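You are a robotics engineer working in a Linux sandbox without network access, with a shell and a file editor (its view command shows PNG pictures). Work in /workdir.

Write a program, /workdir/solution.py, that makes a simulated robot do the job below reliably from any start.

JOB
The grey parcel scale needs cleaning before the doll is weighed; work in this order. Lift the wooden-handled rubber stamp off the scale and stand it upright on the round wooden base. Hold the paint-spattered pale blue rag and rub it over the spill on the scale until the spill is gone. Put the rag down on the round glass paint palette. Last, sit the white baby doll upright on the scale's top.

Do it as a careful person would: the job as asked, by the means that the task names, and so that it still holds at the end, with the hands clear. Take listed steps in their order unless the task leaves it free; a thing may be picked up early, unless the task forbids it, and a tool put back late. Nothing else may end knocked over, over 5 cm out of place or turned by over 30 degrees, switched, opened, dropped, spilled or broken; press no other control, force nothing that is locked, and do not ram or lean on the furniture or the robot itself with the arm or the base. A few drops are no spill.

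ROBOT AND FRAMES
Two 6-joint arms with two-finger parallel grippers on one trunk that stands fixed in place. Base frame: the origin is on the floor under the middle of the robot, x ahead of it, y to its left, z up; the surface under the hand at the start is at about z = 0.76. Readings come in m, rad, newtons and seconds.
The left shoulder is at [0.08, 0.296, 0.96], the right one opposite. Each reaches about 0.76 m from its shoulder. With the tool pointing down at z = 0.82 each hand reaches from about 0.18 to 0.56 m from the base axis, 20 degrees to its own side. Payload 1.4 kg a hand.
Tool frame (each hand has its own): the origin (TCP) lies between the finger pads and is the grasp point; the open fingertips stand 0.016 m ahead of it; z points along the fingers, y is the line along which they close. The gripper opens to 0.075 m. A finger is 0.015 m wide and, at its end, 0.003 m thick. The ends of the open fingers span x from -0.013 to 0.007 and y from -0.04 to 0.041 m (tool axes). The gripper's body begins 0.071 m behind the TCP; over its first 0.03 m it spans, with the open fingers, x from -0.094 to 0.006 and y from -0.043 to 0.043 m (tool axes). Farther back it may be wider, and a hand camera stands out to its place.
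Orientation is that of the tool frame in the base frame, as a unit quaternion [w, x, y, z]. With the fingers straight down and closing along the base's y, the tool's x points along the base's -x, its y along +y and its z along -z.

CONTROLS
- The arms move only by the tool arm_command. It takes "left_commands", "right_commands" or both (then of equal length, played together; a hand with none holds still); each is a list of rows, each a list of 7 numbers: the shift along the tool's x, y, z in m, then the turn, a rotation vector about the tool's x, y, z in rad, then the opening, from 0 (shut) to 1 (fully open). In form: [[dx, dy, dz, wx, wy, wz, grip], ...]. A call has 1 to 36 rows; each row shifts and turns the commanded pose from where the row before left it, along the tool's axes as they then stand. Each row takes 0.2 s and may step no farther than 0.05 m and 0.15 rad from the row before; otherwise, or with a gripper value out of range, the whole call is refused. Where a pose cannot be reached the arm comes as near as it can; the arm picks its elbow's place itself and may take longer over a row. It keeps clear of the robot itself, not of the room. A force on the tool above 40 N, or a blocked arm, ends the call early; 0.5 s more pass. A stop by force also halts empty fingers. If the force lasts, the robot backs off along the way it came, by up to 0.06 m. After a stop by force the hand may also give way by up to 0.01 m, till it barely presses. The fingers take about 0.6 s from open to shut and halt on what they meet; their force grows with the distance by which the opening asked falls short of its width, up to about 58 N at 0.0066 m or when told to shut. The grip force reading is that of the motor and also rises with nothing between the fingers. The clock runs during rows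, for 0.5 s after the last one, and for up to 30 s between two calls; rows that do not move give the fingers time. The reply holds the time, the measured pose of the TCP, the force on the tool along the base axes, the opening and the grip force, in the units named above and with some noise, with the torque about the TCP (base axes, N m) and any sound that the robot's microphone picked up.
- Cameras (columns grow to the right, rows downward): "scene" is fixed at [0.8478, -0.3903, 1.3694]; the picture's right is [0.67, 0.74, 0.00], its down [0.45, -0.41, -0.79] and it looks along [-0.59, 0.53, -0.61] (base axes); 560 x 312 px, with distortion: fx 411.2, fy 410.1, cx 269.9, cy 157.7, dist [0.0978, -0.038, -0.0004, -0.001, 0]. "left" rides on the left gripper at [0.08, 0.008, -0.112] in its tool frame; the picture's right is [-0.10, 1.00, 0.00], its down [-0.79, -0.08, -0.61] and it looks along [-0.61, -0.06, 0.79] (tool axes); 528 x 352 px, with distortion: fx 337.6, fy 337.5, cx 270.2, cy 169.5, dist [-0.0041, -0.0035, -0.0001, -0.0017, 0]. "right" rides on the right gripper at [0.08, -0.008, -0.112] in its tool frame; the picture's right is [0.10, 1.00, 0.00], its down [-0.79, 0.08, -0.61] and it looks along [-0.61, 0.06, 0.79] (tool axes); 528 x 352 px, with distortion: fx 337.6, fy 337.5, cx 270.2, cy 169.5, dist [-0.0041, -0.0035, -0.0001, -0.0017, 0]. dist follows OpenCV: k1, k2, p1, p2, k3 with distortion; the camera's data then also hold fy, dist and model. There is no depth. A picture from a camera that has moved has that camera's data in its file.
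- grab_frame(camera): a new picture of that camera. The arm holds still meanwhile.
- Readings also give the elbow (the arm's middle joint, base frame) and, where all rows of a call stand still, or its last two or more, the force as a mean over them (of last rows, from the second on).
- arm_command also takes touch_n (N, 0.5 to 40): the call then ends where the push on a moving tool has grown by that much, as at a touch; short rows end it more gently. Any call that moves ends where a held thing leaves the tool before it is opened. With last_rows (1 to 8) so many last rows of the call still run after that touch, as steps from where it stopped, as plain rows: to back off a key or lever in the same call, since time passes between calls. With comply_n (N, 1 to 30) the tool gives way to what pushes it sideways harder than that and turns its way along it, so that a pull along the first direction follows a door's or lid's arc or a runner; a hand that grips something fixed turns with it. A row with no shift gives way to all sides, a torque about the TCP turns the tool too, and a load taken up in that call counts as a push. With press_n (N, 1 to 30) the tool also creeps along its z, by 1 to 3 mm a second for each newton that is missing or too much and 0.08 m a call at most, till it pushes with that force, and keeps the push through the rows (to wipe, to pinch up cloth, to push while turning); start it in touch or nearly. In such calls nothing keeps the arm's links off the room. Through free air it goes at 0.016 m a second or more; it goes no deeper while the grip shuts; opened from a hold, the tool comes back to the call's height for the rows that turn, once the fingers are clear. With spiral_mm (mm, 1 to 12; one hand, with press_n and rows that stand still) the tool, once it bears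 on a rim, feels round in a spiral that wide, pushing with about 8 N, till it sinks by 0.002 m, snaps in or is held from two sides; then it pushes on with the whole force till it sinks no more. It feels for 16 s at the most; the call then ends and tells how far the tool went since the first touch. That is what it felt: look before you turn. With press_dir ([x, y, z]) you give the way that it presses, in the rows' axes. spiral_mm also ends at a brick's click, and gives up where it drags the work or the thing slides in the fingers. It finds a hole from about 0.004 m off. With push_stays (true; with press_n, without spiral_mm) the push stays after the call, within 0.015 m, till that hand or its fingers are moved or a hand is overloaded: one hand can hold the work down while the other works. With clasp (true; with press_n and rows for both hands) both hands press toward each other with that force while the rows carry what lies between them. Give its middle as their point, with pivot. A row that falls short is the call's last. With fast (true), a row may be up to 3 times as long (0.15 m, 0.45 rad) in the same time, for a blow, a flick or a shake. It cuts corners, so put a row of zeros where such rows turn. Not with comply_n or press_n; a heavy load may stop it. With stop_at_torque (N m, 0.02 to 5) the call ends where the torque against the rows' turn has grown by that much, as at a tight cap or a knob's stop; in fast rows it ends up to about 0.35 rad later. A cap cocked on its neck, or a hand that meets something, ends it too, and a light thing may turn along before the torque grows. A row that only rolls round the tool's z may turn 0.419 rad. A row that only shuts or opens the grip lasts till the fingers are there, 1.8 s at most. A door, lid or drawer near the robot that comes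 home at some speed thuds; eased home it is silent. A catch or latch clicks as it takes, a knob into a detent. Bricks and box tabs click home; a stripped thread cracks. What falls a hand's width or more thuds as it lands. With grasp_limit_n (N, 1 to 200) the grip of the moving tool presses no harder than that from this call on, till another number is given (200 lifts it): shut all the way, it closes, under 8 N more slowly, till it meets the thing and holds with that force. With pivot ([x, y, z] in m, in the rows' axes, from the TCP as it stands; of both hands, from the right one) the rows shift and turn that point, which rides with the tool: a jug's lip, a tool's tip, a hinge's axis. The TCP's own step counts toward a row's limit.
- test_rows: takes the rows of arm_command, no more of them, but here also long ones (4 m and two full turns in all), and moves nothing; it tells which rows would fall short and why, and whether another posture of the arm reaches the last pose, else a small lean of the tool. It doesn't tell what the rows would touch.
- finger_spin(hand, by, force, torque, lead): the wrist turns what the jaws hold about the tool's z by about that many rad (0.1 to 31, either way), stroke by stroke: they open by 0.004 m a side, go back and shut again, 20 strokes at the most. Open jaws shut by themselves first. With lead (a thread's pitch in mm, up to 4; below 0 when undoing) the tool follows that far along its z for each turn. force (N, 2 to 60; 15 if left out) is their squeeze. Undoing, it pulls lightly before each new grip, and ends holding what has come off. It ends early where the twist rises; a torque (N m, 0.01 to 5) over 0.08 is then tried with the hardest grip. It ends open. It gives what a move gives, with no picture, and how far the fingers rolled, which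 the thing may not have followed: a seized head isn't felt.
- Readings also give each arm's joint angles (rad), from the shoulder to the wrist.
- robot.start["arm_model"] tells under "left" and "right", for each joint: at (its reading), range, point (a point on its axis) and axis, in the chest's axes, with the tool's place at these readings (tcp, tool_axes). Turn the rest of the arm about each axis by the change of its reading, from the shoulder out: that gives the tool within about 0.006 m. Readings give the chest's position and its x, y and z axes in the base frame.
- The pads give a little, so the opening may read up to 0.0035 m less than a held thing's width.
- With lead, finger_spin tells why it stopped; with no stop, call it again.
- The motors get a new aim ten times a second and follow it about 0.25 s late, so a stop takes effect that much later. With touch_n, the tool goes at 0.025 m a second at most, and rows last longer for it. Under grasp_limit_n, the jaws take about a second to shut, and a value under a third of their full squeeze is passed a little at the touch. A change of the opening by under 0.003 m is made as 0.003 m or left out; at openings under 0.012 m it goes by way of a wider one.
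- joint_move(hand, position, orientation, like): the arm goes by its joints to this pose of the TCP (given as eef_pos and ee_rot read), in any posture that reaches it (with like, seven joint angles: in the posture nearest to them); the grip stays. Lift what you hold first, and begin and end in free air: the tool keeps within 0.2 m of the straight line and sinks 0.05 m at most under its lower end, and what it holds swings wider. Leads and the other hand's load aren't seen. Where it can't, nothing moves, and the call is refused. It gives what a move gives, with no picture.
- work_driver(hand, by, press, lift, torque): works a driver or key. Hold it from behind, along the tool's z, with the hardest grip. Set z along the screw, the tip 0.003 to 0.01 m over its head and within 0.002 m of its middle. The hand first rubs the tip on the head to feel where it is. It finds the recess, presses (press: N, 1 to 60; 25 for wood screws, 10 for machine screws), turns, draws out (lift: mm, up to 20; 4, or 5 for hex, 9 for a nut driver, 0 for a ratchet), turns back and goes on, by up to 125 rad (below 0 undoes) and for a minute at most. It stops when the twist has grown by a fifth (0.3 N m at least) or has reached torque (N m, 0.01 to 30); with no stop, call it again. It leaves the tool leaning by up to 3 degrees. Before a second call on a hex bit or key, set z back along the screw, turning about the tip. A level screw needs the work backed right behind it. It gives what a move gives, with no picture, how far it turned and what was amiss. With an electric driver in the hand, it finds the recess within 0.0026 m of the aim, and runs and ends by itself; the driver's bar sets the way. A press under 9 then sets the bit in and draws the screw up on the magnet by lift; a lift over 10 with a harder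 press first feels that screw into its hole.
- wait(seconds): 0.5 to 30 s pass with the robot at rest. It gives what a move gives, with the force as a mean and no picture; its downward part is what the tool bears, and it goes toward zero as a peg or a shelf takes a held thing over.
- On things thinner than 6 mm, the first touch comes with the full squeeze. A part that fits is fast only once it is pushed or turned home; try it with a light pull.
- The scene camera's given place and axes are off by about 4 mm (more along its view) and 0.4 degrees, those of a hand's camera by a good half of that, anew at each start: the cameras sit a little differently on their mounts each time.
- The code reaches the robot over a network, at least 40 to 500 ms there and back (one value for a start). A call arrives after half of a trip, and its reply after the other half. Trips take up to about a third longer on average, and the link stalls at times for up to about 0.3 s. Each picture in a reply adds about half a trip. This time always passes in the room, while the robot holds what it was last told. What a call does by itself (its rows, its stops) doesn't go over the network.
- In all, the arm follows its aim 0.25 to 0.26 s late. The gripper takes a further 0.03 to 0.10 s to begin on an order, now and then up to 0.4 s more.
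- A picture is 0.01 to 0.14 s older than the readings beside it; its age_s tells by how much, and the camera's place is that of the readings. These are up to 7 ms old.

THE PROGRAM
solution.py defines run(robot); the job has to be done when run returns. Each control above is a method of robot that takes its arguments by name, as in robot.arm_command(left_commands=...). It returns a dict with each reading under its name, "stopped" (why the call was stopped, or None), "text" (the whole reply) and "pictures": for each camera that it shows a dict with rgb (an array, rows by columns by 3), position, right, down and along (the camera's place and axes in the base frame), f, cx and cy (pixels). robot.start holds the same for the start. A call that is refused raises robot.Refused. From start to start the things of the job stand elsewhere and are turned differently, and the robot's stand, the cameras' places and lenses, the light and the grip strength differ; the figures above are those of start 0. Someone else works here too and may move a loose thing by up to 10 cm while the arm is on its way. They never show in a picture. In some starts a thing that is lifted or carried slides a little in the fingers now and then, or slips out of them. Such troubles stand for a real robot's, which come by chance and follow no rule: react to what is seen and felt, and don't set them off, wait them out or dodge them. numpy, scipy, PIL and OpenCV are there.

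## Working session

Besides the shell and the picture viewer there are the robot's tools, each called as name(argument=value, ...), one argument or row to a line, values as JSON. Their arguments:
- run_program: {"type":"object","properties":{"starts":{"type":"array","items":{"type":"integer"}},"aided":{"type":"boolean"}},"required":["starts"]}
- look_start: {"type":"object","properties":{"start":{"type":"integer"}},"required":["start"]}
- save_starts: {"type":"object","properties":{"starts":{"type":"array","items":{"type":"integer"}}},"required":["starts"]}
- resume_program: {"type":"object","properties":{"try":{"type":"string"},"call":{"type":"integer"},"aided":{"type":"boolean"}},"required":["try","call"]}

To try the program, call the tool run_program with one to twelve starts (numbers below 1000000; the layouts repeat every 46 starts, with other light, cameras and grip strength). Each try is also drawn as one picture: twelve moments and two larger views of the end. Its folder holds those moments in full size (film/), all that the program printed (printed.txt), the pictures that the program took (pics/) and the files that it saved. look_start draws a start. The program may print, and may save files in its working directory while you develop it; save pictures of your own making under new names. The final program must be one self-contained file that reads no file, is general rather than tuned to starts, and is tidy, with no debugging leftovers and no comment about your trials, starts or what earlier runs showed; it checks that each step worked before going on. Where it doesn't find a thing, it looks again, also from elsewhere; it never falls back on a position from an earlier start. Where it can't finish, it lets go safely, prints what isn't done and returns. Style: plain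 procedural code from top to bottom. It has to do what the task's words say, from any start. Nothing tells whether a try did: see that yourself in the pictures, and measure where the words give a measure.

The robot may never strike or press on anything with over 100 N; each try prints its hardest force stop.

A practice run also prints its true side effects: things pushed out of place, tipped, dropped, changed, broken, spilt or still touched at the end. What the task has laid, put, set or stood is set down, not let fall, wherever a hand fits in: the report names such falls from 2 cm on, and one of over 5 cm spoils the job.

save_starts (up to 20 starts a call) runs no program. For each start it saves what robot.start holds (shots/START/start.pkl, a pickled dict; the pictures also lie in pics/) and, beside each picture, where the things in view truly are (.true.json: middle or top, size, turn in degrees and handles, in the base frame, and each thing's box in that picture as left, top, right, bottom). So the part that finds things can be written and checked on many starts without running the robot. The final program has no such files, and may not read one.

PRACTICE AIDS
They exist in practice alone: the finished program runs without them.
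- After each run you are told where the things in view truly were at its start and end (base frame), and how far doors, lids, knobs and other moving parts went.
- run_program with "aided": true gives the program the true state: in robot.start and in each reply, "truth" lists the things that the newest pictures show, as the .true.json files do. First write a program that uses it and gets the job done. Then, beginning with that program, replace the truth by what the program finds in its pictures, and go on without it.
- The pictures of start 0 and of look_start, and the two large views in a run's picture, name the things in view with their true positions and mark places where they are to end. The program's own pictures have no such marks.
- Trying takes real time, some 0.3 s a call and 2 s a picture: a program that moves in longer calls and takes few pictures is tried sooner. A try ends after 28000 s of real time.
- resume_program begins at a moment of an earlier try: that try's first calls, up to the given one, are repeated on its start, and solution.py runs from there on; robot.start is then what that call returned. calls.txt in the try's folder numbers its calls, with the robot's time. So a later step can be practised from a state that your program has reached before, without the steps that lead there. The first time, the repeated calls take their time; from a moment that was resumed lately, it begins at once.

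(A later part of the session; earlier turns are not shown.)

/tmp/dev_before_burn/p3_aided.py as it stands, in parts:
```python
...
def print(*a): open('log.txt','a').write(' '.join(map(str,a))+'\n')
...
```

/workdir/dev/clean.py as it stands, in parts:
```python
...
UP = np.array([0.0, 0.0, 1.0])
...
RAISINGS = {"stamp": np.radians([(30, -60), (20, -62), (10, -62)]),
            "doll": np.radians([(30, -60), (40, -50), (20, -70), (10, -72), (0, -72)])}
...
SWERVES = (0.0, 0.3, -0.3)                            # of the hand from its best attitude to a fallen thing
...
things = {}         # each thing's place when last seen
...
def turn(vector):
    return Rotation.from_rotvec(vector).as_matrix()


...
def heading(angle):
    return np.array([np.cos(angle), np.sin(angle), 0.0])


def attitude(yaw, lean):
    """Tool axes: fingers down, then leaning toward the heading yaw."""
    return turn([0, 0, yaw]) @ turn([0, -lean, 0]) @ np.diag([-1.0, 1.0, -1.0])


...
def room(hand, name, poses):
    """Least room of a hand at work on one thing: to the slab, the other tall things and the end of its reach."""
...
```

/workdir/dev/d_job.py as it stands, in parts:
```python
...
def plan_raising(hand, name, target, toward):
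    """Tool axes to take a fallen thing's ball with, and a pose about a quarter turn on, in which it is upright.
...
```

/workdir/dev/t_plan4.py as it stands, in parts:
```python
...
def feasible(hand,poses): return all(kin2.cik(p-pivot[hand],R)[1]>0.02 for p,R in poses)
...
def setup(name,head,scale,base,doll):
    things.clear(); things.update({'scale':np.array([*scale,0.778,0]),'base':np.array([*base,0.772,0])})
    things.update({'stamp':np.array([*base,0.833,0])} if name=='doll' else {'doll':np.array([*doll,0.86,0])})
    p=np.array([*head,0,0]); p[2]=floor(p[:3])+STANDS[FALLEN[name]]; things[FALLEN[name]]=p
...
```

```bash
cd /workdir/runs/064_start7020; cut -c1-210 log.txt | sed -n '/> raise_fallen right/,$p' | grep -v "MISS\|> find\|< find\|> body_h\|has_moved" | head -40; grep -c test_rows calls.txt
```

```text
 261.8 > raise_fallen right doll scale
 275.8   spot fallen doll #27 right [0.206, -0.32, 0.793, 0.0] r [0.74] other 0.26 shift None err [-7 -6  0] 0.5s
 277.9   spot fallen doll #28 right [0.204, -0.318, 0.788, 0.0] r [0.8] other None shift [-2  2 -5] err [-9 -4 -5] 0.5s
 283.7  < body_heading 1.396 tcp [0.195, -0.36, 0.974] op 0.0748 0.1 Fz 1.3
 283.7  > plan_raising right doll scale 1.396
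 283.7  < plan_raising None tcp [0.195, -0.36, 0.974] op 0.0748 0.1 Fz 1.3
 283.7 < raise_fallen False tcp [0.195, -0.36, 0.974] op 0.0748 0.1 Fz 1.3
 285.4 > raise_fallen left doll scale
 292.2   spot fallen doll #34 left [0.212, -0.341, 0.793, -0.0] r [0.54] other 0.26 shift [  8 -23   5] err [ -1 -27   0] 0.6s
 297.6  < body_heading 1.571 tcp [0.109, -0.067, 0.975] op 0.075 0.1 Fz -0.7
 297.6  > plan_raising left doll scale 1.571
 297.6  < plan_raising None tcp [0.109, -0.067, 0.975] op 0.075 0.1 Fz -0.7
 297.6 < raise_fallen False tcp [0.109, -0.067, 0.975] op 0.075 0.1 Fz -0.7
 302.5 > raise_fallen right doll scale
 304.1   spot fallen doll #39 right [0.202, -0.317, 0.788, -0.0] r [0.78] other 0.25 shift [-10  25  -5] err [-11  -3  -5] 0.6s
 310.2  < body_heading 1.396 tcp [0.197, -0.358, 0.974] op 0.0748 0.1 Fz 0.9
 310.2  > plan_raising right doll scale 1.396
 310.2  < plan_raising None tcp [0.197, -0.358, 0.974] op 0.0748 0.1 Fz 0.9
 310.2 < raise_fallen False tcp [0.197, -0.358, 0.974] op 0.0748 0.1 Fz 0.9
 312.0 > raise_fallen left doll scale
 318.8   spot fallen doll #45 left [0.21, -0.333, 0.799, 0.0] r [0.52] other 0.21 shift [  8 -17  11] err [ -3 -19   6] 0.6s
 324.2  < body_heading 1.571 tcp [0.109, -0.067, 0.975] op 0.075 0.0 Fz -0.2
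 324.2  > plan_raising left doll scale 1.571
 324.2  < plan_raising None tcp [0.109, -0.067, 0.975] op 0.075 0.0 Fz -0.2
 324.2 < raise_fallen False tcp [0.109, -0.067, 0.975] op 0.075 0.0 Fz -0.2
 324.2 SEATED False
 329.2 END
41
```

```bash
cd /workdir/dev; python - <<'E'
import sys; sys.argv=['x']
exec(open('t_plan4.py').read().split("if __name__")[0])
for z in (0.788,0.793):
  setup('doll',(0.204,-0.318),(0.28,0.065),(0.437,-0.141),None); things['fallen doll'][2]=z; ball=things['fallen doll'][:3]; toward=1.396
  for skew in SWERVES:
    for tip in (0.3,):
      for way in (-1,1):
        row=[]
        for lean,raised in RAISINGS['doll']:
            square=attitude(toward+(way<0)*np.pi,way*lean); axes=turn(tip*heading(toward))@turn(skew*UP)@square
            P=[(p,axes) for p in (ball-0.095*axes[:,2],ball,ball+0.1*UP)]
            row.append((round(room('right','fallen doll',P)*1e3),feasible('right',P)))
        print(z,skew,tip,way,row)
  print(plan_raising('right','doll','scale',toward) is not None)
E
grep -l "slab\|itself" /workdir/runs/*/printed.txt /workdir/runs/*/log.txt 2>/dev/null | head
```

```text
0.788 0.0 0.3 -1 [(-14, True), (-21, True), (-8, True), (-5, True), (-1, True)]
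0.788 0.0 0.3 1 [(-7, True), (-9, False), (-4, True), (-1, True), (0, True)]
0.788 0.3 0.3 -1 [(0, True), (-1, True), (0, True), (0, True), (-1, True)]
0.788 0.3 0.3 1 [(0, False), (-1, False), (0, False), (0, True), (-1, True)]
0.788 -0.3 0.3 -1 [(-30, True), (-48, True), (-20, True), (-15, True), (-10, True)]
0.788 -0.3 0.3 1 [(-16, True), (-38, True), (-3, True), (2, True), (5, True)]
False
0.793 0.0 0.3 -1 [(-14, True), (-21, True), (-8, True), (-5, True), (-1, True)]
0.793 0.0 0.3 1 [(-2, True), (-7, False), (1, True), (2, True), (1, True)]
0.793 0.3 0.3 -1 [(0, True), (-1, True), (0, True), (1, True), (1, True)]
0.793 0.3 0.3 1 [(0, False), (-1, False), (0, False), (1, True), (1, True)]
0.793 -0.3 0.3 -1 [(-25, True), (-45, True), (-20, True), (-15, True), (-10, True)]
0.793 -0.3 0.3 1 [(-11, True), (-33, True), (2, True), (3, True), (5, True)]
False
```

```bash
cd /workdir/dev; ls; wc -l a_head.py b_motion.py c_vision.py d_job.py; cat build.sh
```

```text
a_head.py
b_motion.py
b_pinch.py
bias.pkl
body.py
build.sh
c_vision.py
clean.py
d_job.py
data.py
ed.py
f_blind.py
f_drop2.py
f_dropdata.py
f_mv.py
f_rag.py
f_res.py
f_res2.py
f_search.py
f_sw.py
f_top.py
f_tp.py
f_up.py
fall.pkl
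false0.pkl
false1.pkl
feat.pkl
first0.pkl
first1.pkl
geo.py
gt.pkl
gt.py
gtall.py
head0.pkl
head1.pkl
heaps.pkl
kin.py
kin2.py
lib0.py
m1.png
m2.png
m3.png
mk_pinch.py
mk_scene.py
mont.py
mv0.pkl
mv1.pkl
o0.txt
o1.txt
off.py
oh.txt
old_clean.py
p1_motion.py
p2_vision.py
p3_aided.py
pick.py
q1_motion.py
scene.pkl
show.py
stats.py
t_5001.py
t_alarm.py
t_alarm2.py
t_burn.py
t_cal.py
t_circ.py
t_close.py
t_col.py
t_cover.py
t_det.py
t_err.py
t_expo.py
t_fall.py
t_false.py
t_false2.py
t_feat.py
t_first.py
t_gr.py
t_head.py
t_head2.py
t_heap.py
t_hp.py
t_hp2.py
t_hp3.py
t_kin2.py
t_lean.py
t_ly.py
t_ly2.py
t_moved.py
t_moved2.py
t_over.py
t_pal.py
t_pal2.py
t_place.py
t_plan.py
t_plan2.py
t_plan3.py
t_plan4.py
t_size.py
t_spill.py
t_up.py
t_up2.py
t_veto.py
t_vis.py
v_ball.py
v_clean.py
v_end.py
v_false.py
v_fit.py
v_heap.py
v_lay.py
v_ly.py
veto0.pkl
veto1.pkl
x_blind.py
z_log.py
   80 a_head.py
  247 b_motion.py
  410 c_vision.py
  510 d_job.py
 1247 total
#!/bin/bash
cd /workdir/dev
cat a_head.py b_motion.py c_vision.py d_job.py > clean.py
if [ "$1" = clean ]; then cp clean.py ../solution.py; else
(cat clean.py; echo; echo "WRAP='calibrate find grasp plan_carry carry_over look_past_load set_down stands_on stand_on take_rag look_past_rag inspect_scale rub lay_rag lies_on_palette has_moved feel_down level_fingers raise_fallen plan_raising body_heading'.split()"; cat z_log.py; [ -n "$1" ] && cat $1) > ../solution.py; fi
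python -m py_compile ../solution.py && wc -l clean.py
```

```bash
cd /workdir/dev; cat a_head.py b_motion.py
```

```text
"""Clean the parcel scale and sit the doll on it.

Order of work: stamp from the scale to the wooden base, wipe the spill with the rag,
rag to the palette, doll onto the scale.  Lengths are in metres, in the base frame.
A thing's place is (x, y, z, yaw): that of its top, or of the stamp's knob or the doll's head.
"""
import functools
import itertools

import cv2
import numpy as np
from scipy.optimize import least_squares
from scipy.spatial.transform import Rotation

UP = np.array([0.0, 0.0, 1.0])
HANDS = ("left", "right")

# The flat things.
TABLE = 0.76
TOPS = {"scale": TABLE + 0.018, "base": TABLE + 0.012, "palette": TABLE + 0.013, "rag": TABLE + 0.002}
RADII = {"scale": 0.085, "base": 0.049, "palette": 0.085, "rag": 0.099}
SYMMETRY = {"scale": 2 * np.pi, "rag": np.pi / 2}
SCALE_HALF = np.array([0.110, 0.085])
PAN = np.array([0.018, 0.0, 0.0])                     # middle of the weighing top, in the scale's axes
RUB_HALF = 0.058                                      # the fingers stay this near to that middle
DISPLAY, BUTTON = (-0.085, 0.0), (-0.086, -0.054)

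# The tall things are held by a ball: the stamp's knob, the doll's head.  After a slip they may lie.
FALLEN = {"stamp": "fallen stamp", "doll": "fallen doll"}
BALLS = {"stamp": 0.0155, "doll": 0.0285, "fallen stamp": 0.0155, "fallen doll": 0.0285}
STANDS = {"stamp": 0.061, "doll": 0.100, "fallen stamp": 0.018, "fallen doll": 0.032}     # height of its middle
NECKS = {"stamp": 0.2, "doll": 0.35}                  # radii under that middle where the neck begins
GRIPS = {"stamp": (0.023, 0.039), "doll": (0.044, 0.070), "rag": (0.001, 0.011)}
# What hangs under the TCP when a thing is held, as rings: (radius, height).
LOADS = {"stamp": [(0.015, 0.012), (0.035, -0.04), (0.035, -0.061)],
         "doll": [(0.028, 0.015), (0.065, -0.04), (0.075, -0.1)],
         "fallen stamp": [(0.07, 0.015), (0.07, -0.03), (0.04, -0.07)],
         "fallen doll": [(0.1, 0.03), (0.12, -0.04), (0.08, -0.11)],
         "rag": [(0.03, 0.0), (0.045, -0.06), (0.045, -0.125)]}
# The hand's lean before and after it raises a fallen thing; any flatter, it would come too near the table.
RAISINGS = {"stamp": np.radians([(30, -60), (20, -62), (10, -62)]),
            "doll": np.radians([(30, -60), (40, -50), (20, -70), (10, -72), (0, -72)])}

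# Where an empty hand looks at a thing from: so far beside its usual place, so far short of it.
VIEWPOINTS = ((0.0, 0.0), (0.0, -0.06), (0.07, 0.06), (-0.07, 0.06))
# Where a hand with the stamp or the doll sees its target from: so far short of it, so far beside it.
OUTLOOKS = {"stamp": [(0.10, 0.13), (0.05, 0.12), (0.15, 0.17)], "doll": [(0.15, 0.09), (0.20, 0.12), (0.11, 0.07)]}

# Vision.
CELL = 0.003                                          # of top views
FAINT_EDGE = 0.01
TRUST = {"scale": 60, "base": 8, "palette": 8, "rag": 2, "stamp": 12, "doll": 5}
GOOD = {"scale": 0.7, "base": 0.82, "palette": 0.75, "rag": 0.55, "stamp": 0.92, "doll": 0.72,
        "fallen stamp": 0.72, "fallen doll": 0.72}
FAIR = {"scale": 0.56, "base": 0.62, "palette": 0.38, "rag": 0.45}      # will do where a part is hidden
SHIFTS = {"scale": 0.028, "base": 0.02, "palette": 0.02, "rag": 0.02}   # least that the scene camera is sure of

# The robot.
TRAVEL_HEIGHT = 0.945                                 # the whole hand is higher than the doll here
LOOK_HEIGHT = 0.975
SLAB_FRONT, SLAB_TOP = 0.16, 0.855                    # of the slab that carries the arms
PAD_X = -0.003                                        # the middle of the finger pads, along the tool's x
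WRIST = np.array([-0.044, 0.0, -0.240])               # the wrist's pitch joint, in tool axes
REACH = 0.5                                           # from shoulder to wrist, short of a stretched arm
FARTHEST = 0.7                                        # from an arm's first axis to a thing that it can work on
LEANS = np.radians([0, 8, 16, 22, 28, 34, 40, 46, 52, 58, -10, -20])
TWISTS = (0.0, 0.3, -0.3, 0.6, -0.6, 0.9, -0.9)       # of the hand against the arm's heading
SWERVES = (0.0, 0.3, -0.3)                            # of the hand from its best attitude to a fallen thing
MARGINS = (0.018, 0.003)                              # room wanted, room needed

robot = None
now = {}            # newest readings
grip = {}           # opening last asked of each hand
held = {}           # what each hand holds
pivot = {}          # each arm's upright first axis
bias = {}           # each calibrated hand's true axes in its read axes, and its true place less the read one
tints = {}          # the table's colour in each camera's pictures
things = {}         # each thing's place when last seen
overview = {}       # each thing's place when last seen by the scene camera
crumpled = set()    # the rag, once it has been pinched


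# ---------------------------------------------------------------- geometry

def turn(vector):
    return Rotation.from_rotvec(vector).as_matrix()


def flat(vector):
    return np.linalg.norm(np.asarray(vector)[..., :2], axis=-1)


def ramp(value, zero, one):
    return np.clip((value - zero) / (one - zero), 0.0, 1.0)


def at_height(point, z):
    return np.array([point[0], point[1], z])


def heading(angle):
    return np.array([np.cos(angle), np.sin(angle), 0.0])


def attitude(yaw, lean):
    """Tool axes: fingers down, then leaning toward the heading yaw."""
    return turn([0, 0, yaw]) @ turn([0, -lean, 0]) @ np.diag([-1.0, 1.0, -1.0])


def bearing(hand, point):
    """Heading of a point as seen from the arm's first axis."""
    return np.arctan2(point[1] - pivot[hand][1], point[0] - pivot[hand][0])


def polar(hand, distance, angle, z):
    return at_height(pivot[hand] + distance * heading(angle), z)


def on_scale(points):
    """From the scale's axes to the base frame."""
    return things["scale"][:3] + points @ turn([0, 0, things["scale"][3]]).T


def floor(points):
    """Height of the surface under these points."""
    height = np.full(points.shape[:-1], TABLE)
    if "scale" in things:
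        local = (points - things["scale"][:3]) @ turn([0, 0, things["scale"][3]])
        height = np.where((abs(local[..., :2]) < SCALE_HALF).all(-1), TOPS["scale"], height)
    if "base" in things:
        height = np.where(flat(points - things["base"][:3]) < RADII["base"], TOPS["base"], height)
    return height


def kind(name):
    """What a thing is, fallen or not."""
    return name.removeprefix("fallen ")


def load_points(name):
    return np.array([at_height(radius * heading(k * np.pi / 6), z) for radius, z in LOADS[name] for k in range(12)])


# ---------------------------------------------------------------- moving the arms

def read_pose(hand):
    w, x, y, z = now[hand + "_ee_rot"]
    return np.array(now[hand + "_eef_pos"]), Rotation.from_quat([x, y, z, w]).as_matrix()


def pose(hand):
    """The tool's pose, freed of the error that its camera has shown."""
    (point, axes), (spin, shift) = read_pose(hand), bias.get(hand, (np.eye(3), 0.0))
    return point + shift, axes @ spin


def as_read(hand, point, axes):
    spin, shift = bias.get(hand, (np.eye(3), 0.0))
    return point - shift, axes @ spin.T


def path(hand, start, end, step=0.03):
    """Poses from start to end, in an arc round the arm's first axis."""
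    (p0, axes0), (p1, axes1) = start, end
    a0, a1 = bearing(hand, p0), bearing(hand, p1)
    r0, r1 = flat(p0 - pivot[hand]), flat(p1 - pivot[hand])
    twist = Rotation.from_matrix(axes0.T @ turn([0, 0, a0 - a1]) @ axes1).as_rotvec()
    length = np.linalg.norm([r1 - r0, (a1 - a0) * max(r0, r1), p1[2] - p0[2]])
    count = int(max(length / step, (np.linalg.norm(twist) + abs(a1 - a0)) / 0.13)) + 1
    return [(polar(hand, r0 + t * (r1 - r0), a0 + t * (a1 - a0), p0[2] + t * (p1[2] - p0[2])),
             turn([0, 0, t * (a1 - a0)]) @ axes0 @ turn(t * twist)) for t in np.arange(1, count + 1) / count]


def path_through(hand, stops, step=0.03):
    return [p for start, end in zip([pose(hand)] + stops, stops) for p in path(hand, start, end, step)]


def rows_through(hand, poses):
    poses = [as_read(hand, *p) for p in poses]
    rows = []
    for (p0, axes0), (p1, axes1) in zip([read_pose(hand)] + poses, poses):
        spin = Rotation.from_matrix(axes0.T @ axes1).as_rotvec()
        rows.append([float(v) for v in (*axes0.T @ (p1 - p0), *spin, grip[hand])])
    return rows


def fills_grip(hand, name):
    """Whether the shut fingers stand as far apart as they do with this thing between them."""
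    narrowest, widest = GRIPS[kind(name)]
    return narrowest < now[hand + "_opening"] < widest


def has_lost(hand):
    """Whether a thing has left the fingers; it is then noted as being under them."""
    if hand not in held or fills_grip(hand, held[hand]):
        return False
    name = held.pop(hand)
    things[name] = np.append(at_height(pose(hand)[0], things[name][2]), 0.0)
    return True


def play(hand, rows, **options):
    """Run rows.  Returns whether they ran to their end without anything leaving the fingers."""
    for first in range(0, len(rows), 36):
        if has_lost(hand):
            return False
        now.update(robot.arm_command(**{hand + "_commands": rows[first:first + 36]}, **options))
        stopped = now["stopped"]
        if stopped and hand in held:
            now.update(robot.wait(seconds=1.5))         # emptied fingers take this long to shut
        if has_lost(hand) or stopped:
            return False
    return True


def move(hand, point, axes=None, step=0.03, within=None):
    """Move the tool; with `within`, make up for the soft joints till it is that near."""
    goal = (np.array(point[:3]), pose(hand)[1] if axes is None else axes)
    for _ in range(4):
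        if not play(hand, rows_through(hand, path_through(hand, [goal], step))):
            return False
        if within is None or not within < np.linalg.norm(pose(hand)[0] - goal[0]) < 0.04:
            break
    return True


def nudge(hand, shift):
    """Shift the commanded pose by a small vector of the base frame."""
    return play(hand, [[float(v) for v in (*read_pose(hand)[1].T @ shift, 0, 0, 0, grip[hand])]])


def set_grip(hand, opening, **options):
    grip[hand] = opening
    play(hand, [[0, 0, 0, 0, 0, 0, opening]], **options)


def travel(hand, point, axes, within=None):
    """Go to a pose by way of the height at which the hand clears everything."""
    if pose(hand)[0][2] < TRAVEL_HEIGHT - 0.012:
        if not move(hand, at_height(pose(hand)[0], TRAVEL_HEIGHT), within=0.012):
            return False
    if point[2] < TRAVEL_HEIGHT - 0.012 and not move(hand, at_height(point, TRAVEL_HEIGHT), axes, step=0.04):
        return False
    return move(hand, point, axes, step=0.04, within=within)


def park(hand):
    """Take the hand up and out to its own side."""
    side = 0.7 * np.sign(pivot[hand][1])
    point = polar(hand, 0.22, side, 0.98)
    return np.linalg.norm(pose(hand)[0] - point) < 0.03 or travel(hand, point, attitude(side, 0.0))


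def feel_down(hand, lowest, force=6.0):
    """Lower the tool in small steps till it stands still and presses with `force`.

    Friction in the joints shows both as force and as short stalls, so both signs are needed.
    Returns whether the tool met something above `lowest`."""
    if not nudge(hand, -0.01 * UP):
        return False
    heights = [pose(hand)[0][2]]
    while heights[-1] > lowest and nudge(hand, -0.003 * UP):
        heights.append(pose(hand)[0][2])
        stalled = np.sum(np.array(heights) < heights[-1] + 0.0025) - 1
        push = now[hand + "_wrist_force"][2]
        if stalled >= force / 1.2 or (stalled >= 2 and push > force) or push > force + 8:
            return True
    return False


def level_fingers(hand):
    """Roll the open hand off the fingertip that it bears on, till the other one bears too."""
    last = 0.0
    for _ in range(6):
        torque = read_pose(hand)[1][:, 0] @ now[hand + "_wrist_torque"]
        if abs(torque) < 0.15 or torque * last < 0:
            return
        play(hand, [[0, 0, 0.0007, 0.025 if torque > 0 else -0.025, 0, 0, grip[hand]]])
        last = torque


# ---------------------------------------------------------------- choosing how to hold the hand

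def hand_points(opening):
    """Points on the outside of the gripper and its camera, in tool axes."""
    points = [(x, y, z) for x in (-0.094, -0.044, 0.006) for y in (-0.045, 0, 0.045) for z in (-0.071, -0.1)]
    points += [(x, y, z) for x in (0.06, 0.1) for y in (-0.03, 0, 0.03) for z in (-0.095, -0.135)]
    points += [(0.03, 0, -0.12), (-0.01, 0, -0.17), (0.0, 0, -0.24)]
    finger = [(0, 0.003, 0.016), (0, 0.008, -0.015), (0, 0.025, -0.05), (-0.05, 0.012, -0.035)]
    return np.array(points + [(x, side * (y + opening / 2), z) for x, y, z in finger for side in (-1, 1)])


def room(hand, name, poses):
    """Least room of a hand at work on one thing: to the slab, the other tall things and the end of its reach."""
    shape = hand_points(now[hand + "_opening"] if hand in held else 0.075)
    points = np.vstack([point + shape @ axes.T for point, axes in poses]
                       + [point + load_points(name) for point, _ in poses if held.get(hand) in BALLS])
    wrists = np.array([point + axes @ WRIST - pivot[hand] for point, axes in (as_read(hand, *p) for p in poses)])
    gaps = [REACH - np.hypot(flat(wrists) - 0.02, wrists[:, 2]),
            np.maximum(points[:, 0] - SLAB_FRONT, points[:, 2] - SLAB_TOP)]
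    for other in BALLS.keys() & things.keys() - {name}:
        ball, radius, foot = things[other][:3], BALLS[other], LOADS[other][-1][0]
        for wide, top in ((radius + 0.004, radius + 0.003), (foot, -0.03)):
            gaps.append(np.maximum(flat(points - ball) - wide, points[:, 2] - ball[2] - top))
    return np.concatenate(gaps).min()


def feasible(hand, poses):
    """Whether the arm, coming from above, gets to these poses."""
    angle = bearing(hand, poses[0][0])
    entry = (polar(hand, 0.3, angle, TRAVEL_HEIGHT), attitude(angle, 0.2))
    return "short" not in robot.test_rows(**{hand + "_commands": rows_through(hand, [entry] + poses)})["text"]


def suits(hand, name, poses, margin):
    return room(hand, name, poses) > margin and feasible(hand, poses)


def choose_axes(hand, name, points, leans=LEANS, back=0.0, margins=MARGINS, twists=TWISTS):
    """The first tool axes that suit these points and the way in from `back` behind the first of them, or None."""
    angle = bearing(hand, points[0])
    for margin, lean, twist in itertools.product(margins, leans, twists):
        axes = attitude(angle + twist, lean)
        way_in = [points[0] - share * back * axes[:, 2] - margin / 2 * heading(angle) for share in (1.0, 0.5)]
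        if suits(hand, name, [(point, axes) for point in [*way_in, *points]], margin):
            return axes
    return None
```

```bash
cd /workdir/dev; cat d_job.py
```

```text
# ---------------------------------------------------------------- looking for things

def look_at(hand, point, aside=0.0, back=0.0):
    """A picture from above, with the point before the fingers or `aside` of them."""
    distance = flat(point[:3] - pivot[hand])
    angle = bearing(hand, point) + aside / max(distance, 0.25)
    reach = max(0.15, np.interp(distance, (0.22, 0.40, 0.65), (0.15, 0.32, 0.43)) - back)
    axes = attitude(angle, np.interp(distance, (0.14, 0.19, 0.40, 0.65), (-0.3, 0.0, 0.0, 0.33)))
    while reach < 0.25 and not feasible(hand, [(polar(hand, reach, angle, LOOK_HEIGHT), axes)]):
        reach += 0.025
    if hand not in held:
        grip[hand] = 1.0
    travel(hand, polar(hand, reach, angle, LOOK_HEIGHT), axes)
    return look(hand)


def confirm(name, hand):
    """Look at a thing's last place from several sides, and follow it if it has moved.  Returns the picture."""
    for _ in range(3):
        last = things[name]
        views = (look_at(hand, last, aside, back) for aside, back in VIEWPOINTS)
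        view = next((view for view in views if spot(view, name)), None)
        if not view or flat(things[name] - last) < 0.04:
            return view
    return None


def find(name, hand):
    """Get a close picture of a thing: at its last place, or else after a search over the table."""
    view = confirm(name, hand) if name in things else None
    side = np.sign(pivot[hand][1])
    places = [polar(hand, distance, side * angle, TABLE) for distance, angles in
              ((0.22, (0.4, -0.1, -0.55)), (0.34, (0.5, 0.0, -0.5, -0.95)), (0.52, (0.25, -0.2, -0.6, -1.0)))
              for angle in angles]
    start = things.get(name, polar(hand, 0.4, -0.4 * side, TABLE))[:3]
    for place in sorted(places, key=lambda place: flat(place - start)):
        if view:
            break
        if spot(look_at(hand, place), name, place, 0.27):
            view = confirm(name, hand)
    if not view:
        things.pop(name, None)
    return view


def calibrate(hand):
    """Learn from the scale's outline how far the hand is turned and shifted against its readings."""
    known = things.get("scale")
    view = find("scale", hand)
    if not view:
        return False
    (point, axes), place, swing = pose(hand), things["scale"], 0.0
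    if known is None or flat(place - known) > 0.04:
        known = place
    elif np.cos(known[3] - place[3]) > np.cos(0.18):
        swing = known[3] - place[3]
    things["scale"] = np.array([known[0], known[1], TOPS["scale"], place[3] + swing])
    spin = turn([0, 0, swing])
    bias[hand] = axes.T @ spin @ view["tipped"] @ axes, things["scale"][:3] - point - spin @ (place[:3] - point)
    return True


def has_moved(name):
    """Whether the scene camera sees that a thing has left its noted place, which then follows.

    With one end hidden by the arm, the scale's outline also fits turned or a little aside; that is no move."""
    last, limit = (overview[name], SHIFTS[name]) if name in overview else (things[name], 0.035)
    place = locate(look("scene"), name, last, needed=FAIR)
    if place is None or (name == "scale" and np.cos(place[3] - things[name][3]) < 0.8):
        return False
    overview[name], skew = place, things[name] - last
    if flat(place - last) < limit or flat(place - things[name]) < min(flat(skew), 0.03):
        return False
    things[name] = np.append((place + skew if flat(skew) < 0.03 else place)[:2], things[name][2:])
    return True


# ---------------------------------------------------------------- standing the stamp and the doll somewhere

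def seat(target):
    """The point of a target that a thing is to stand on."""
    return at_height(on_scale(PAN) if target == "scale" else things[target], TOPS[target])


def plan_carry(hand, name, target):
    """A lean and tool axes that suit both the grasp and the target, so that the thing stays upright."""
    ball, goal = things[name][:3], seat(target) + STANDS[name] * UP
    for margin, lean in itertools.product(MARGINS, LEANS):
        if choose_axes(hand, name, [goal, goal + 0.035 * UP], [lean], 0.06, [margin]) is not None:
            axes = choose_axes(hand, name, [ball, ball + 0.04 * UP], [lean], 0.09, [margin])
            if axes is not None:
                return lean, axes
    return None, None


def shortfall(name, axes):
    """How far short of a ball's middle the TCP stays, so that the open fingertips keep off the table."""
    lowest = abs(axes[2]) @ (0.01, 0.041, 0.016)
    return max(-0.002, (lowest + 0.005 - STANDS[name]) / -axes[2, 2])


def grasp(hand, name, axes, blind=0.0):
    """Steer the open fingers round the knob or head by the hand's camera, and shut them.

    Nearer than `blind`, where the hand's shadow may hide it, the camera needn't see it."""
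    grip[hand] = 1.0
    last = (shortfall(name, axes), 0.0035 if name == kind(name) else 0.0055)
    for back, tolerance in ((0.095, 0.02), (0.05, 0.006), last):
        short = axes @ (PAD_X, 0.0, back)
        for _ in range(3):
            aim = things[name][:3] - short
            if pose(hand)[0][2] > TRAVEL_HEIGHT - 0.012 and flat(aim - pose(hand)[0]) > 0.06:
                arrived = travel(hand, aim, axes)
            else:
                arrived = move(hand, aim, axes, step=0.015, within=0.8 * tolerance)
            seen = arrived and (spot(look(hand), name) or spot(look(hand), name))
            off = np.linalg.norm(things[name][:3] - short - pose(hand)[0])
            if not arrived or off > 0.035 or (back > blind and not seen):
                return False
            if off < tolerance:
                break
    set_grip(hand, 0.0, grasp_limit_n=30)
    if fills_grip(hand, name):
        held[hand] = name
    return hand in held


def let_go(hand):
    """Open the fingers and draw them back along their length."""
    held.pop(hand, None)
    set_grip(hand, 1.0)
    point, axes = pose(hand)
    if point[2] < 0.9:
        move(hand, point - 0.07 * axes[:, 2] + 0.005 * UP, step=0.02)


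def set_down(hand):
    """Lower the held stamp or doll till it stands, and let go."""
    name, point = held[hand], pose(hand)[0]
    standing = floor(point) + STANDS[name]
    if point[2] > standing + 0.035 and not move(hand, at_height(point, standing + 0.025), step=0.015):
        return
    feel_down(hand, TABLE + STANDS[name] - 0.02)
    if hand in held:
        things[name] = np.append(pose(hand)[0], 0.0)
        nudge(hand, 0.007 * UP)
        let_go(hand)


def carry_to(hand, point, axes, within=None):
    """Take the held thing to a pose, low over the table and round or over what is in its way."""
    name, (start, start_axes) = held[hand], pose(hand)
    outward = heading(bearing(hand, (start + point) / 2))
    routes = [path_through(hand, [(point, axes)], 0.02)]
    for shift in (0.05 * outward, -0.05 * outward, 0.1 * outward, -0.1 * outward, 0.12 * UP):
        routes.append(path_through(hand, [(start + shift, start_axes), (point + shift, axes), (point, axes)], 0.02))
    safest = sorted(routes, key=lambda route: sum(max(0.012 - room(hand, name, [p]), 0.0) for p in route))
    route = next((route for route in safest if feasible(hand, route[::len(route) // 12 + 1])), routes[0])
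    if not play(hand, rows_through(hand, route)):
        return False
    return within is None or move(hand, point, axes, within=within)


def look_past_load(hand, target, lean, height):
    """Find a target anew with the stamp or the doll in the hand, which hides the picture's middle."""
    name, goal = held[hand], seat(target)
    distance, angle = flat(goal - pivot[hand]), bearing(hand, goal)
    side = 1 if bearing(hand, pose(hand)[0]) > angle else -1
    for z, way, (back, aside) in itertools.product((height, 0.99), (side, -side), OUTLOOKS[name]):
        turned = angle + way * aside / distance
        stop = polar(hand, distance - back, turned, z), attitude(turned, lean)
        if suits(hand, name, [stop], 0.01):
            if not carry_to(hand, *stop):
                return False
            seen = spot(look(hand), target, beyond=0.045 if target in overview else 0.03)
            if has_moved(target) or seen:
                return True
    return False


def carry_over(hand, target, lean, offset):
    """Bring the held thing over its target.  `offset` is by how much the arm, so leaning, has to aim past."""
    name, point = held[hand], pose(hand)[0]
    height = TOPS["scale"] + 0.022 + STANDS[name]
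    lifted = np.array([max(point[0], SLAB_FRONT + LOADS[name][-1][0] + 0.02), point[1], height])
    if not move(hand, lifted, step=0.012, within=0.005):
        return False
    for _ in range(3):
        if not look_past_load(hand, target, lean, height):
            return False
        swing = bearing(hand, seat(target)) - bearing(hand, point)
        goal = at_height(seat(target) + turn([0, 0, swing]) @ offset, height)
        axes = choose_axes(hand, name, [goal, goal - 0.025 * UP], [lean], 0.04)
        if axes is None:
            axes = choose_axes(hand, name, [goal, goal - 0.025 * UP], [lean + 0.06, lean + 0.12], 0.04)
        if axes is None or not carry_to(hand, goal, axes, within=0.004):
            return False
        if not has_moved(target):
            return True
    return False


def stands_on(hand, name, target, tolerance):
    """Whether the hand's camera sees the knob or head at its standing height over the target's middle."""
    view = find(target, hand)
    return bool(view) and spot(view, name, seat(target), 0.06) and flat(things[name][:3] - seat(target)) < tolerance


def stand_on(hand, name, target, tolerance):
    """Stand the stamp or the doll upright on its target."""
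    for tries in range(6):
        if not (find(target, hand) and find(name, hand)):
            return False
        seen = things[name][:3]
        lean, axes = plan_carry(hand, name, target)
        if axes is None:
            return False
        if not grasp(hand, name, axes, blind=0.06 if tries > 1 else 0.0):
            let_go(hand)
            continue
        origin = pose(hand)
        offset = (origin[0] - seen) * (flat(origin[0] - seen) < 0.03)
        if not carry_over(hand, target, lean, offset) and hand in held:
            carry_to(hand, at_height(origin[0], pose(hand)[0][2]), origin[1], within=0.005)
        if hand in held:
            set_down(hand)
        if hand not in held and stands_on(hand, name, target, tolerance):
            return True
        if hand in held:
            return False
    return False


# ---------------------------------------------------------------- raising the stamp or the doll after a fall

def body_heading(hand, name):
    """The heading from a fallen thing's ball to its body, as seen from several sides."""
    ball, angles = things[FALLEN[name]][:3], np.arange(72) * np.pi / 36
    steps = np.linspace(1.2 * BALLS[name], 0.9 * STANDS[name], 12)
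    rays = np.array([ball + np.outer(steps, heading(angle)) for angle in angles])
    signs, seen = sum(body_signs(look_at(hand, ball, aside, back), name, rays) for aside, back in VIEWPOINTS)
    scores = (signs / (seen + 0.2)).mean(1)
    return angles[(np.exp(8 * np.cos(angles - angles[:, None])) @ scores).argmax()]


def plan_raising(hand, name, target, toward):
    """Tool axes to take a fallen thing's ball with, and a pose about a quarter turn on, in which it is upright.

    To keep clear of its neighbours, the hand may come askew to the thing's length, or tipped round it."""
    fallen = FALLEN[name]
    ball = things[fallen][:3]
    body = ball + 0.04 * heading(toward)
    goals = [place + STANDS[name] * UP for place in (seat(target), at_height(body, floor(body)))]
    for skew, tip, (lean, raised), margin, way in itertools.product(SWERVES, SWERVES, RAISINGS[name], MARGINS, (-1, 1)):
        twist = (toward + (way > 0) * np.pi - bearing(hand, ball)) % (2 * np.pi) - np.pi
        square = attitude(bearing(hand, ball) + twist, way * lean)
        axes = turn(tip * heading(toward)) @ turn(skew * UP) @ square
        taking = [(point, axes) for point in (ball - 0.095 * axes[:, 2], ball, ball + 0.1 * UP)]
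        if shortfall(fallen, axes) > 0.009 or not suits(hand, fallen, taking, margin):
            continue
        for goal, other in itertools.product(goals, sorted(np.linspace(-2.1, 2.1, 15), key=lambda t: abs(t - twist))):
            upright = attitude(bearing(hand, goal) + other, way * raised) @ square.T @ turn(skew * UP) @ square
            over = goal + 0.05 * UP
            swing = path(hand, (at_height(ball, over[2]), axes), (over, upright))[::3]
            setting = [(point, upright) for point in (over, goal, goal - 0.07 * upright[:, 2])]
            if suits(hand, fallen, swing + setting, margin):
                return axes, over, upright
    return None


def raise_fallen(hand, name, target):
    """Take a fallen thing by its ball, turn it upright and set it down."""
    fallen = FALLEN[name]
    things.pop(name, None)
    plan = target in things and find(fallen, hand) and plan_raising(hand, name, target, body_heading(hand, name))
    if not plan:
        return False
    axes, over, upright = plan
    if not grasp(hand, fallen, axes):
        let_go(hand)
        return False
    if move(hand, at_height(pose(hand)[0], over[2]), step=0.012):
        carry_to(hand, over, upright, within=0.005)
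    if hand not in held:
        return False
    held[hand], things[name] = name, things.pop(fallen)
    set_down(hand)
    point = pose(hand)[0]
    return hand not in held and move(hand, at_height(point, LOOK_HEIGHT), attitude(bearing(hand, point), 0.3))


def put_upright(name, target, tolerance):
    """Put the stamp or the doll upright on its target.  If it falls over, raise it with whichever hand can."""
    if park("left") and stand_on("right", name, target, tolerance):
        return True
    for hand, other in 2 * [("right", "left"), ("left", "right")]:
        if not held and park(other) and raise_fallen(hand, name, target) and park("left"):
            if stands_on("right", name, target, tolerance) or stand_on("right", name, target, tolerance):
                return True
    return False


# ---------------------------------------------------------------- the rag

def find_heap(hand):
    """Look for the crumpled rag where the fingers left it, from several sides if need be."""
    for aside, back in VIEWPOINTS:
        view = look_at(hand, things["rag"], aside, back)
        heap = locate_heap(view, things["rag"])
        if heap is not None:
            things["rag"] = heap
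            return view
    return None


def take_rag(hand):
    """Pinch the rag at its middle and lift it."""
    for _ in range(5):
        lies_flat = "rag" not in crumpled or not find_heap(hand)
        if lies_flat and not find("rag", hand):
            return False
        rag = things["rag"]
        surface = floor(rag[:3])
        axes = choose_axes(hand, "rag", [at_height(rag, surface + 0.015), at_height(rag, 0.92)])
        if axes is None:
            return False
        grip[hand] = 0.8
        travel(hand, at_height(rag, surface + 0.1), axes)
        if lies_flat and not (spot(look(hand), "rag") and flat(things["rag"] - rag) < 0.03):
            continue
        above = at_height(things["rag"], surface + (0.04 if lies_flat else 0.055))
        if not move(hand, above, axes, within=0.005) or (lies_flat and has_moved("rag")):
            continue
        feel_down(hand, surface - 0.01, force=14 if lies_flat else 10)
        level_fingers(hand)
        set_grip(hand, 0.0, grasp_limit_n=200)
        crumpled.add("rag")
        if fills_grip(hand, "rag"):
            held[hand] = "rag"
            move(hand, at_height(pose(hand)[0], TRAVEL_HEIGHT), within=0.012)
        if hand in held:
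            return True
        let_go(hand)
    return False


def look_past_rag(hand, target):
    """Find a target anew with the rag in the hand, which hides the picture's middle."""
    for aside, back in ((0.16, 0.05), (-0.16, 0.05), (0.24, 0.1), (0.05, 0.2)):
        view = look_at(hand, things[target], aside, back)
        if hand not in held:
            return False
        if spot(view, target, beyond=0.025):
            return True
    return False


def inspect_scale(hand):
    """The stained points of the scale's top, or None.  Two pictures, as glare hides a part in each."""
    view = find("scale", hand)
    if not view:
        return None
    points = [stains(view)]
    view = look_at(hand, on_scale(PAN), back=0.1)
    if spot(view, "scale"):
        points.append(stains(view))
    park(hand)
    return np.vstack(points)


def strokes(points, along, margin):
    """Turning points of a zigzag over these points of the scale's top; `along` is 0 or 1, for x or y."""
    points = np.clip(points, PAN - RUB_HALF, PAN + RUB_HALF)
    across = points[:, 1 - along]
    low, high = np.clip([across.min() - margin, across.max() + margin], *(PAN[1 - along] + (-RUB_HALF, RUB_HALF)))
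    corners = []
    for count, line in enumerate(np.linspace(low, high, int((high - low) / 0.012) + 2)):
        near = points[abs(across - line) <= abs(across - line).min() + 0.012, along]
        half = max(np.ptp(near) / 2 + 0.012, 0.04) * (-1) ** count
        for end in (near.min() + near.max()) / 2 + np.array([half, -half]):
            corners.append((line, end, 0.0) if along else (end, line, 0.0))
    return np.clip(corners, PAN - RUB_HALF, PAN + RUB_HALF)


def rub(hand, zigzag):
    """Rub the held rag over the scale's top, from one of these points to the next.  Returns whether it did."""
    if not look_past_rag(hand, "scale"):
        return False
    corners = on_scale(zigzag)
    for name in BALLS.keys() & things.keys():
        away = (corners - things[name][:3]) * (1, 1, 0)
        corners += away * np.maximum((BALLS[name] + 0.072) / flat(away) - 1, 0.0)[:, None]
    middle = corners.mean(0)
    axes = choose_axes(hand, "rag", [middle + 0.15 * UP, *(corners + 0.015 * UP)])
    if axes is None or not travel(hand, middle + 0.045 * UP, axes, within=0.005) or has_moved("scale"):
        return False
    if not feel_down(hand, TOPS["scale"], force=4):
        return False
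    height = pose(hand)[0][2]
    poses = path_through(hand, [(at_height(point, height), axes) for point in [*corners, middle]], 0.015)
    return play(hand, rows_through(hand, poses), press_n=3, press_dir=[float(v) for v in -read_pose(hand)[1][2]])


def wipe_scale(hand, other):
    """Rub the spill with the rag in one hand, till the other hand's camera sees none of it."""
    if not take_rag(hand):
        return False
    waiting, rubs = pose(hand), 0               # over the rag's old place, where the table is free
    for _ in range(12):
        if hand not in held and not take_rag(hand):
            return False
        if not travel(hand, *waiting):
            continue
        points = inspect_scale(other)
        if points is None:
            return False
        specks = 0 if rubs < 3 else 8 if rubs < 6 else 80      # what outlasts many rubs is noise in the picture
        if rubs and len(points) <= specks:
            return True
        points = points if len(points) else grid(PAN, 0.04, 0.04).reshape(-1, 3)
        rubs += rub(hand, strokes(points, 1 - rubs % 2, 0.02 if rubs else 0.006))
    return False


def lies_on_palette(hand):
    """Whether the hand's camera sees the rag on the palette's middle."""
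    view = find_heap(hand)
    return bool(view) and spot(view, "palette", needed=FAIR) and flat(things["rag"] - things["palette"]) < 0.05


def lay_rag(hand):
    """Lower the rag onto the palette and let go of it."""
    for _ in range(5):
        if hand not in held and not take_rag(hand):
            return False
        if not look_past_rag(hand, "palette"):
            continue
        palette = things["palette"][:3]
        axes = choose_axes(hand, "rag", [palette + 0.03 * UP, palette + 0.15 * UP])
        if axes is None:
            return False
        if not travel(hand, palette + 0.14 * UP, axes, within=0.005) or has_moved("palette"):
            continue
        if move(hand, palette + 0.035 * UP, axes, step=0.015, within=0.005):
            things["rag"] = np.append(palette, 0.0)
            let_go(hand)
            if lies_on_palette(hand):
                return True
    return False


# ---------------------------------------------------------------- the job

def prepare():
    """Take a first look over the table and calibrate both hands."""
    for hand in HANDS:
        park(hand)
    view = look("scene")
    for name in ("scale", "base", "palette", "rag", "doll"):
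        spot(view, name, np.array([0.42, 0.05, TABLE]), 0.42)
    overview.update(things)
    if not (calibrate("left") and find("palette", "left") and park("left") and calibrate("right")):
        return False
    things["stamp"] = np.append(on_scale(PAN) + STANDS["stamp"] * UP, 0.0)
    return bool(find("doll", "right"))


def clear_hand(hand):
    """Put down what the hand still holds, and take it away."""
    if held.get(hand) == "rag":
        point = pose(hand)[0]
        move(hand, at_height(point, floor(point) + 0.04), step=0.02)
        let_go(hand)
    elif hand in held:
        set_down(hand)
    return park(hand)


def attempt(step, *arguments):
    """Whether a step works; it doesn't if the robot refuses one of its calls."""
    try:
        return step(*arguments)
    except robot.Refused as refusal:
        print("The robot refused a call:", refusal)
        return False


def run(the_robot):
    global robot
    robot = the_robot
    for record in (now, held, bias, tints, things, overview, crumpled):
        record.clear()
    now.update(robot.start)
    for hand in HANDS:
        grip[hand] = 1.0
        pivot[hand] = at_height(robot.start["arm_model"][hand]["point"][0], now["chest position"][2])

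    steps = [("find the things", prepare),
             ("stand the stamp on the wooden base", lambda: put_upright("stamp", "base", 0.025)),
             ("wipe the spill off the scale", lambda: park("right") and wipe_scale("left", "right")),
             ("put the rag on the palette", lambda: lay_rag("left")),
             ("sit the doll on the scale", lambda: put_upright("doll", "scale", 0.035))]
    while steps and attempt(steps[0][1]):
        print("Done:", steps.pop(0)[0])
    for task, _ in steps:
        print("Not done:", task)
    for hand in HANDS:
        attempt(clear_hand, hand)
```

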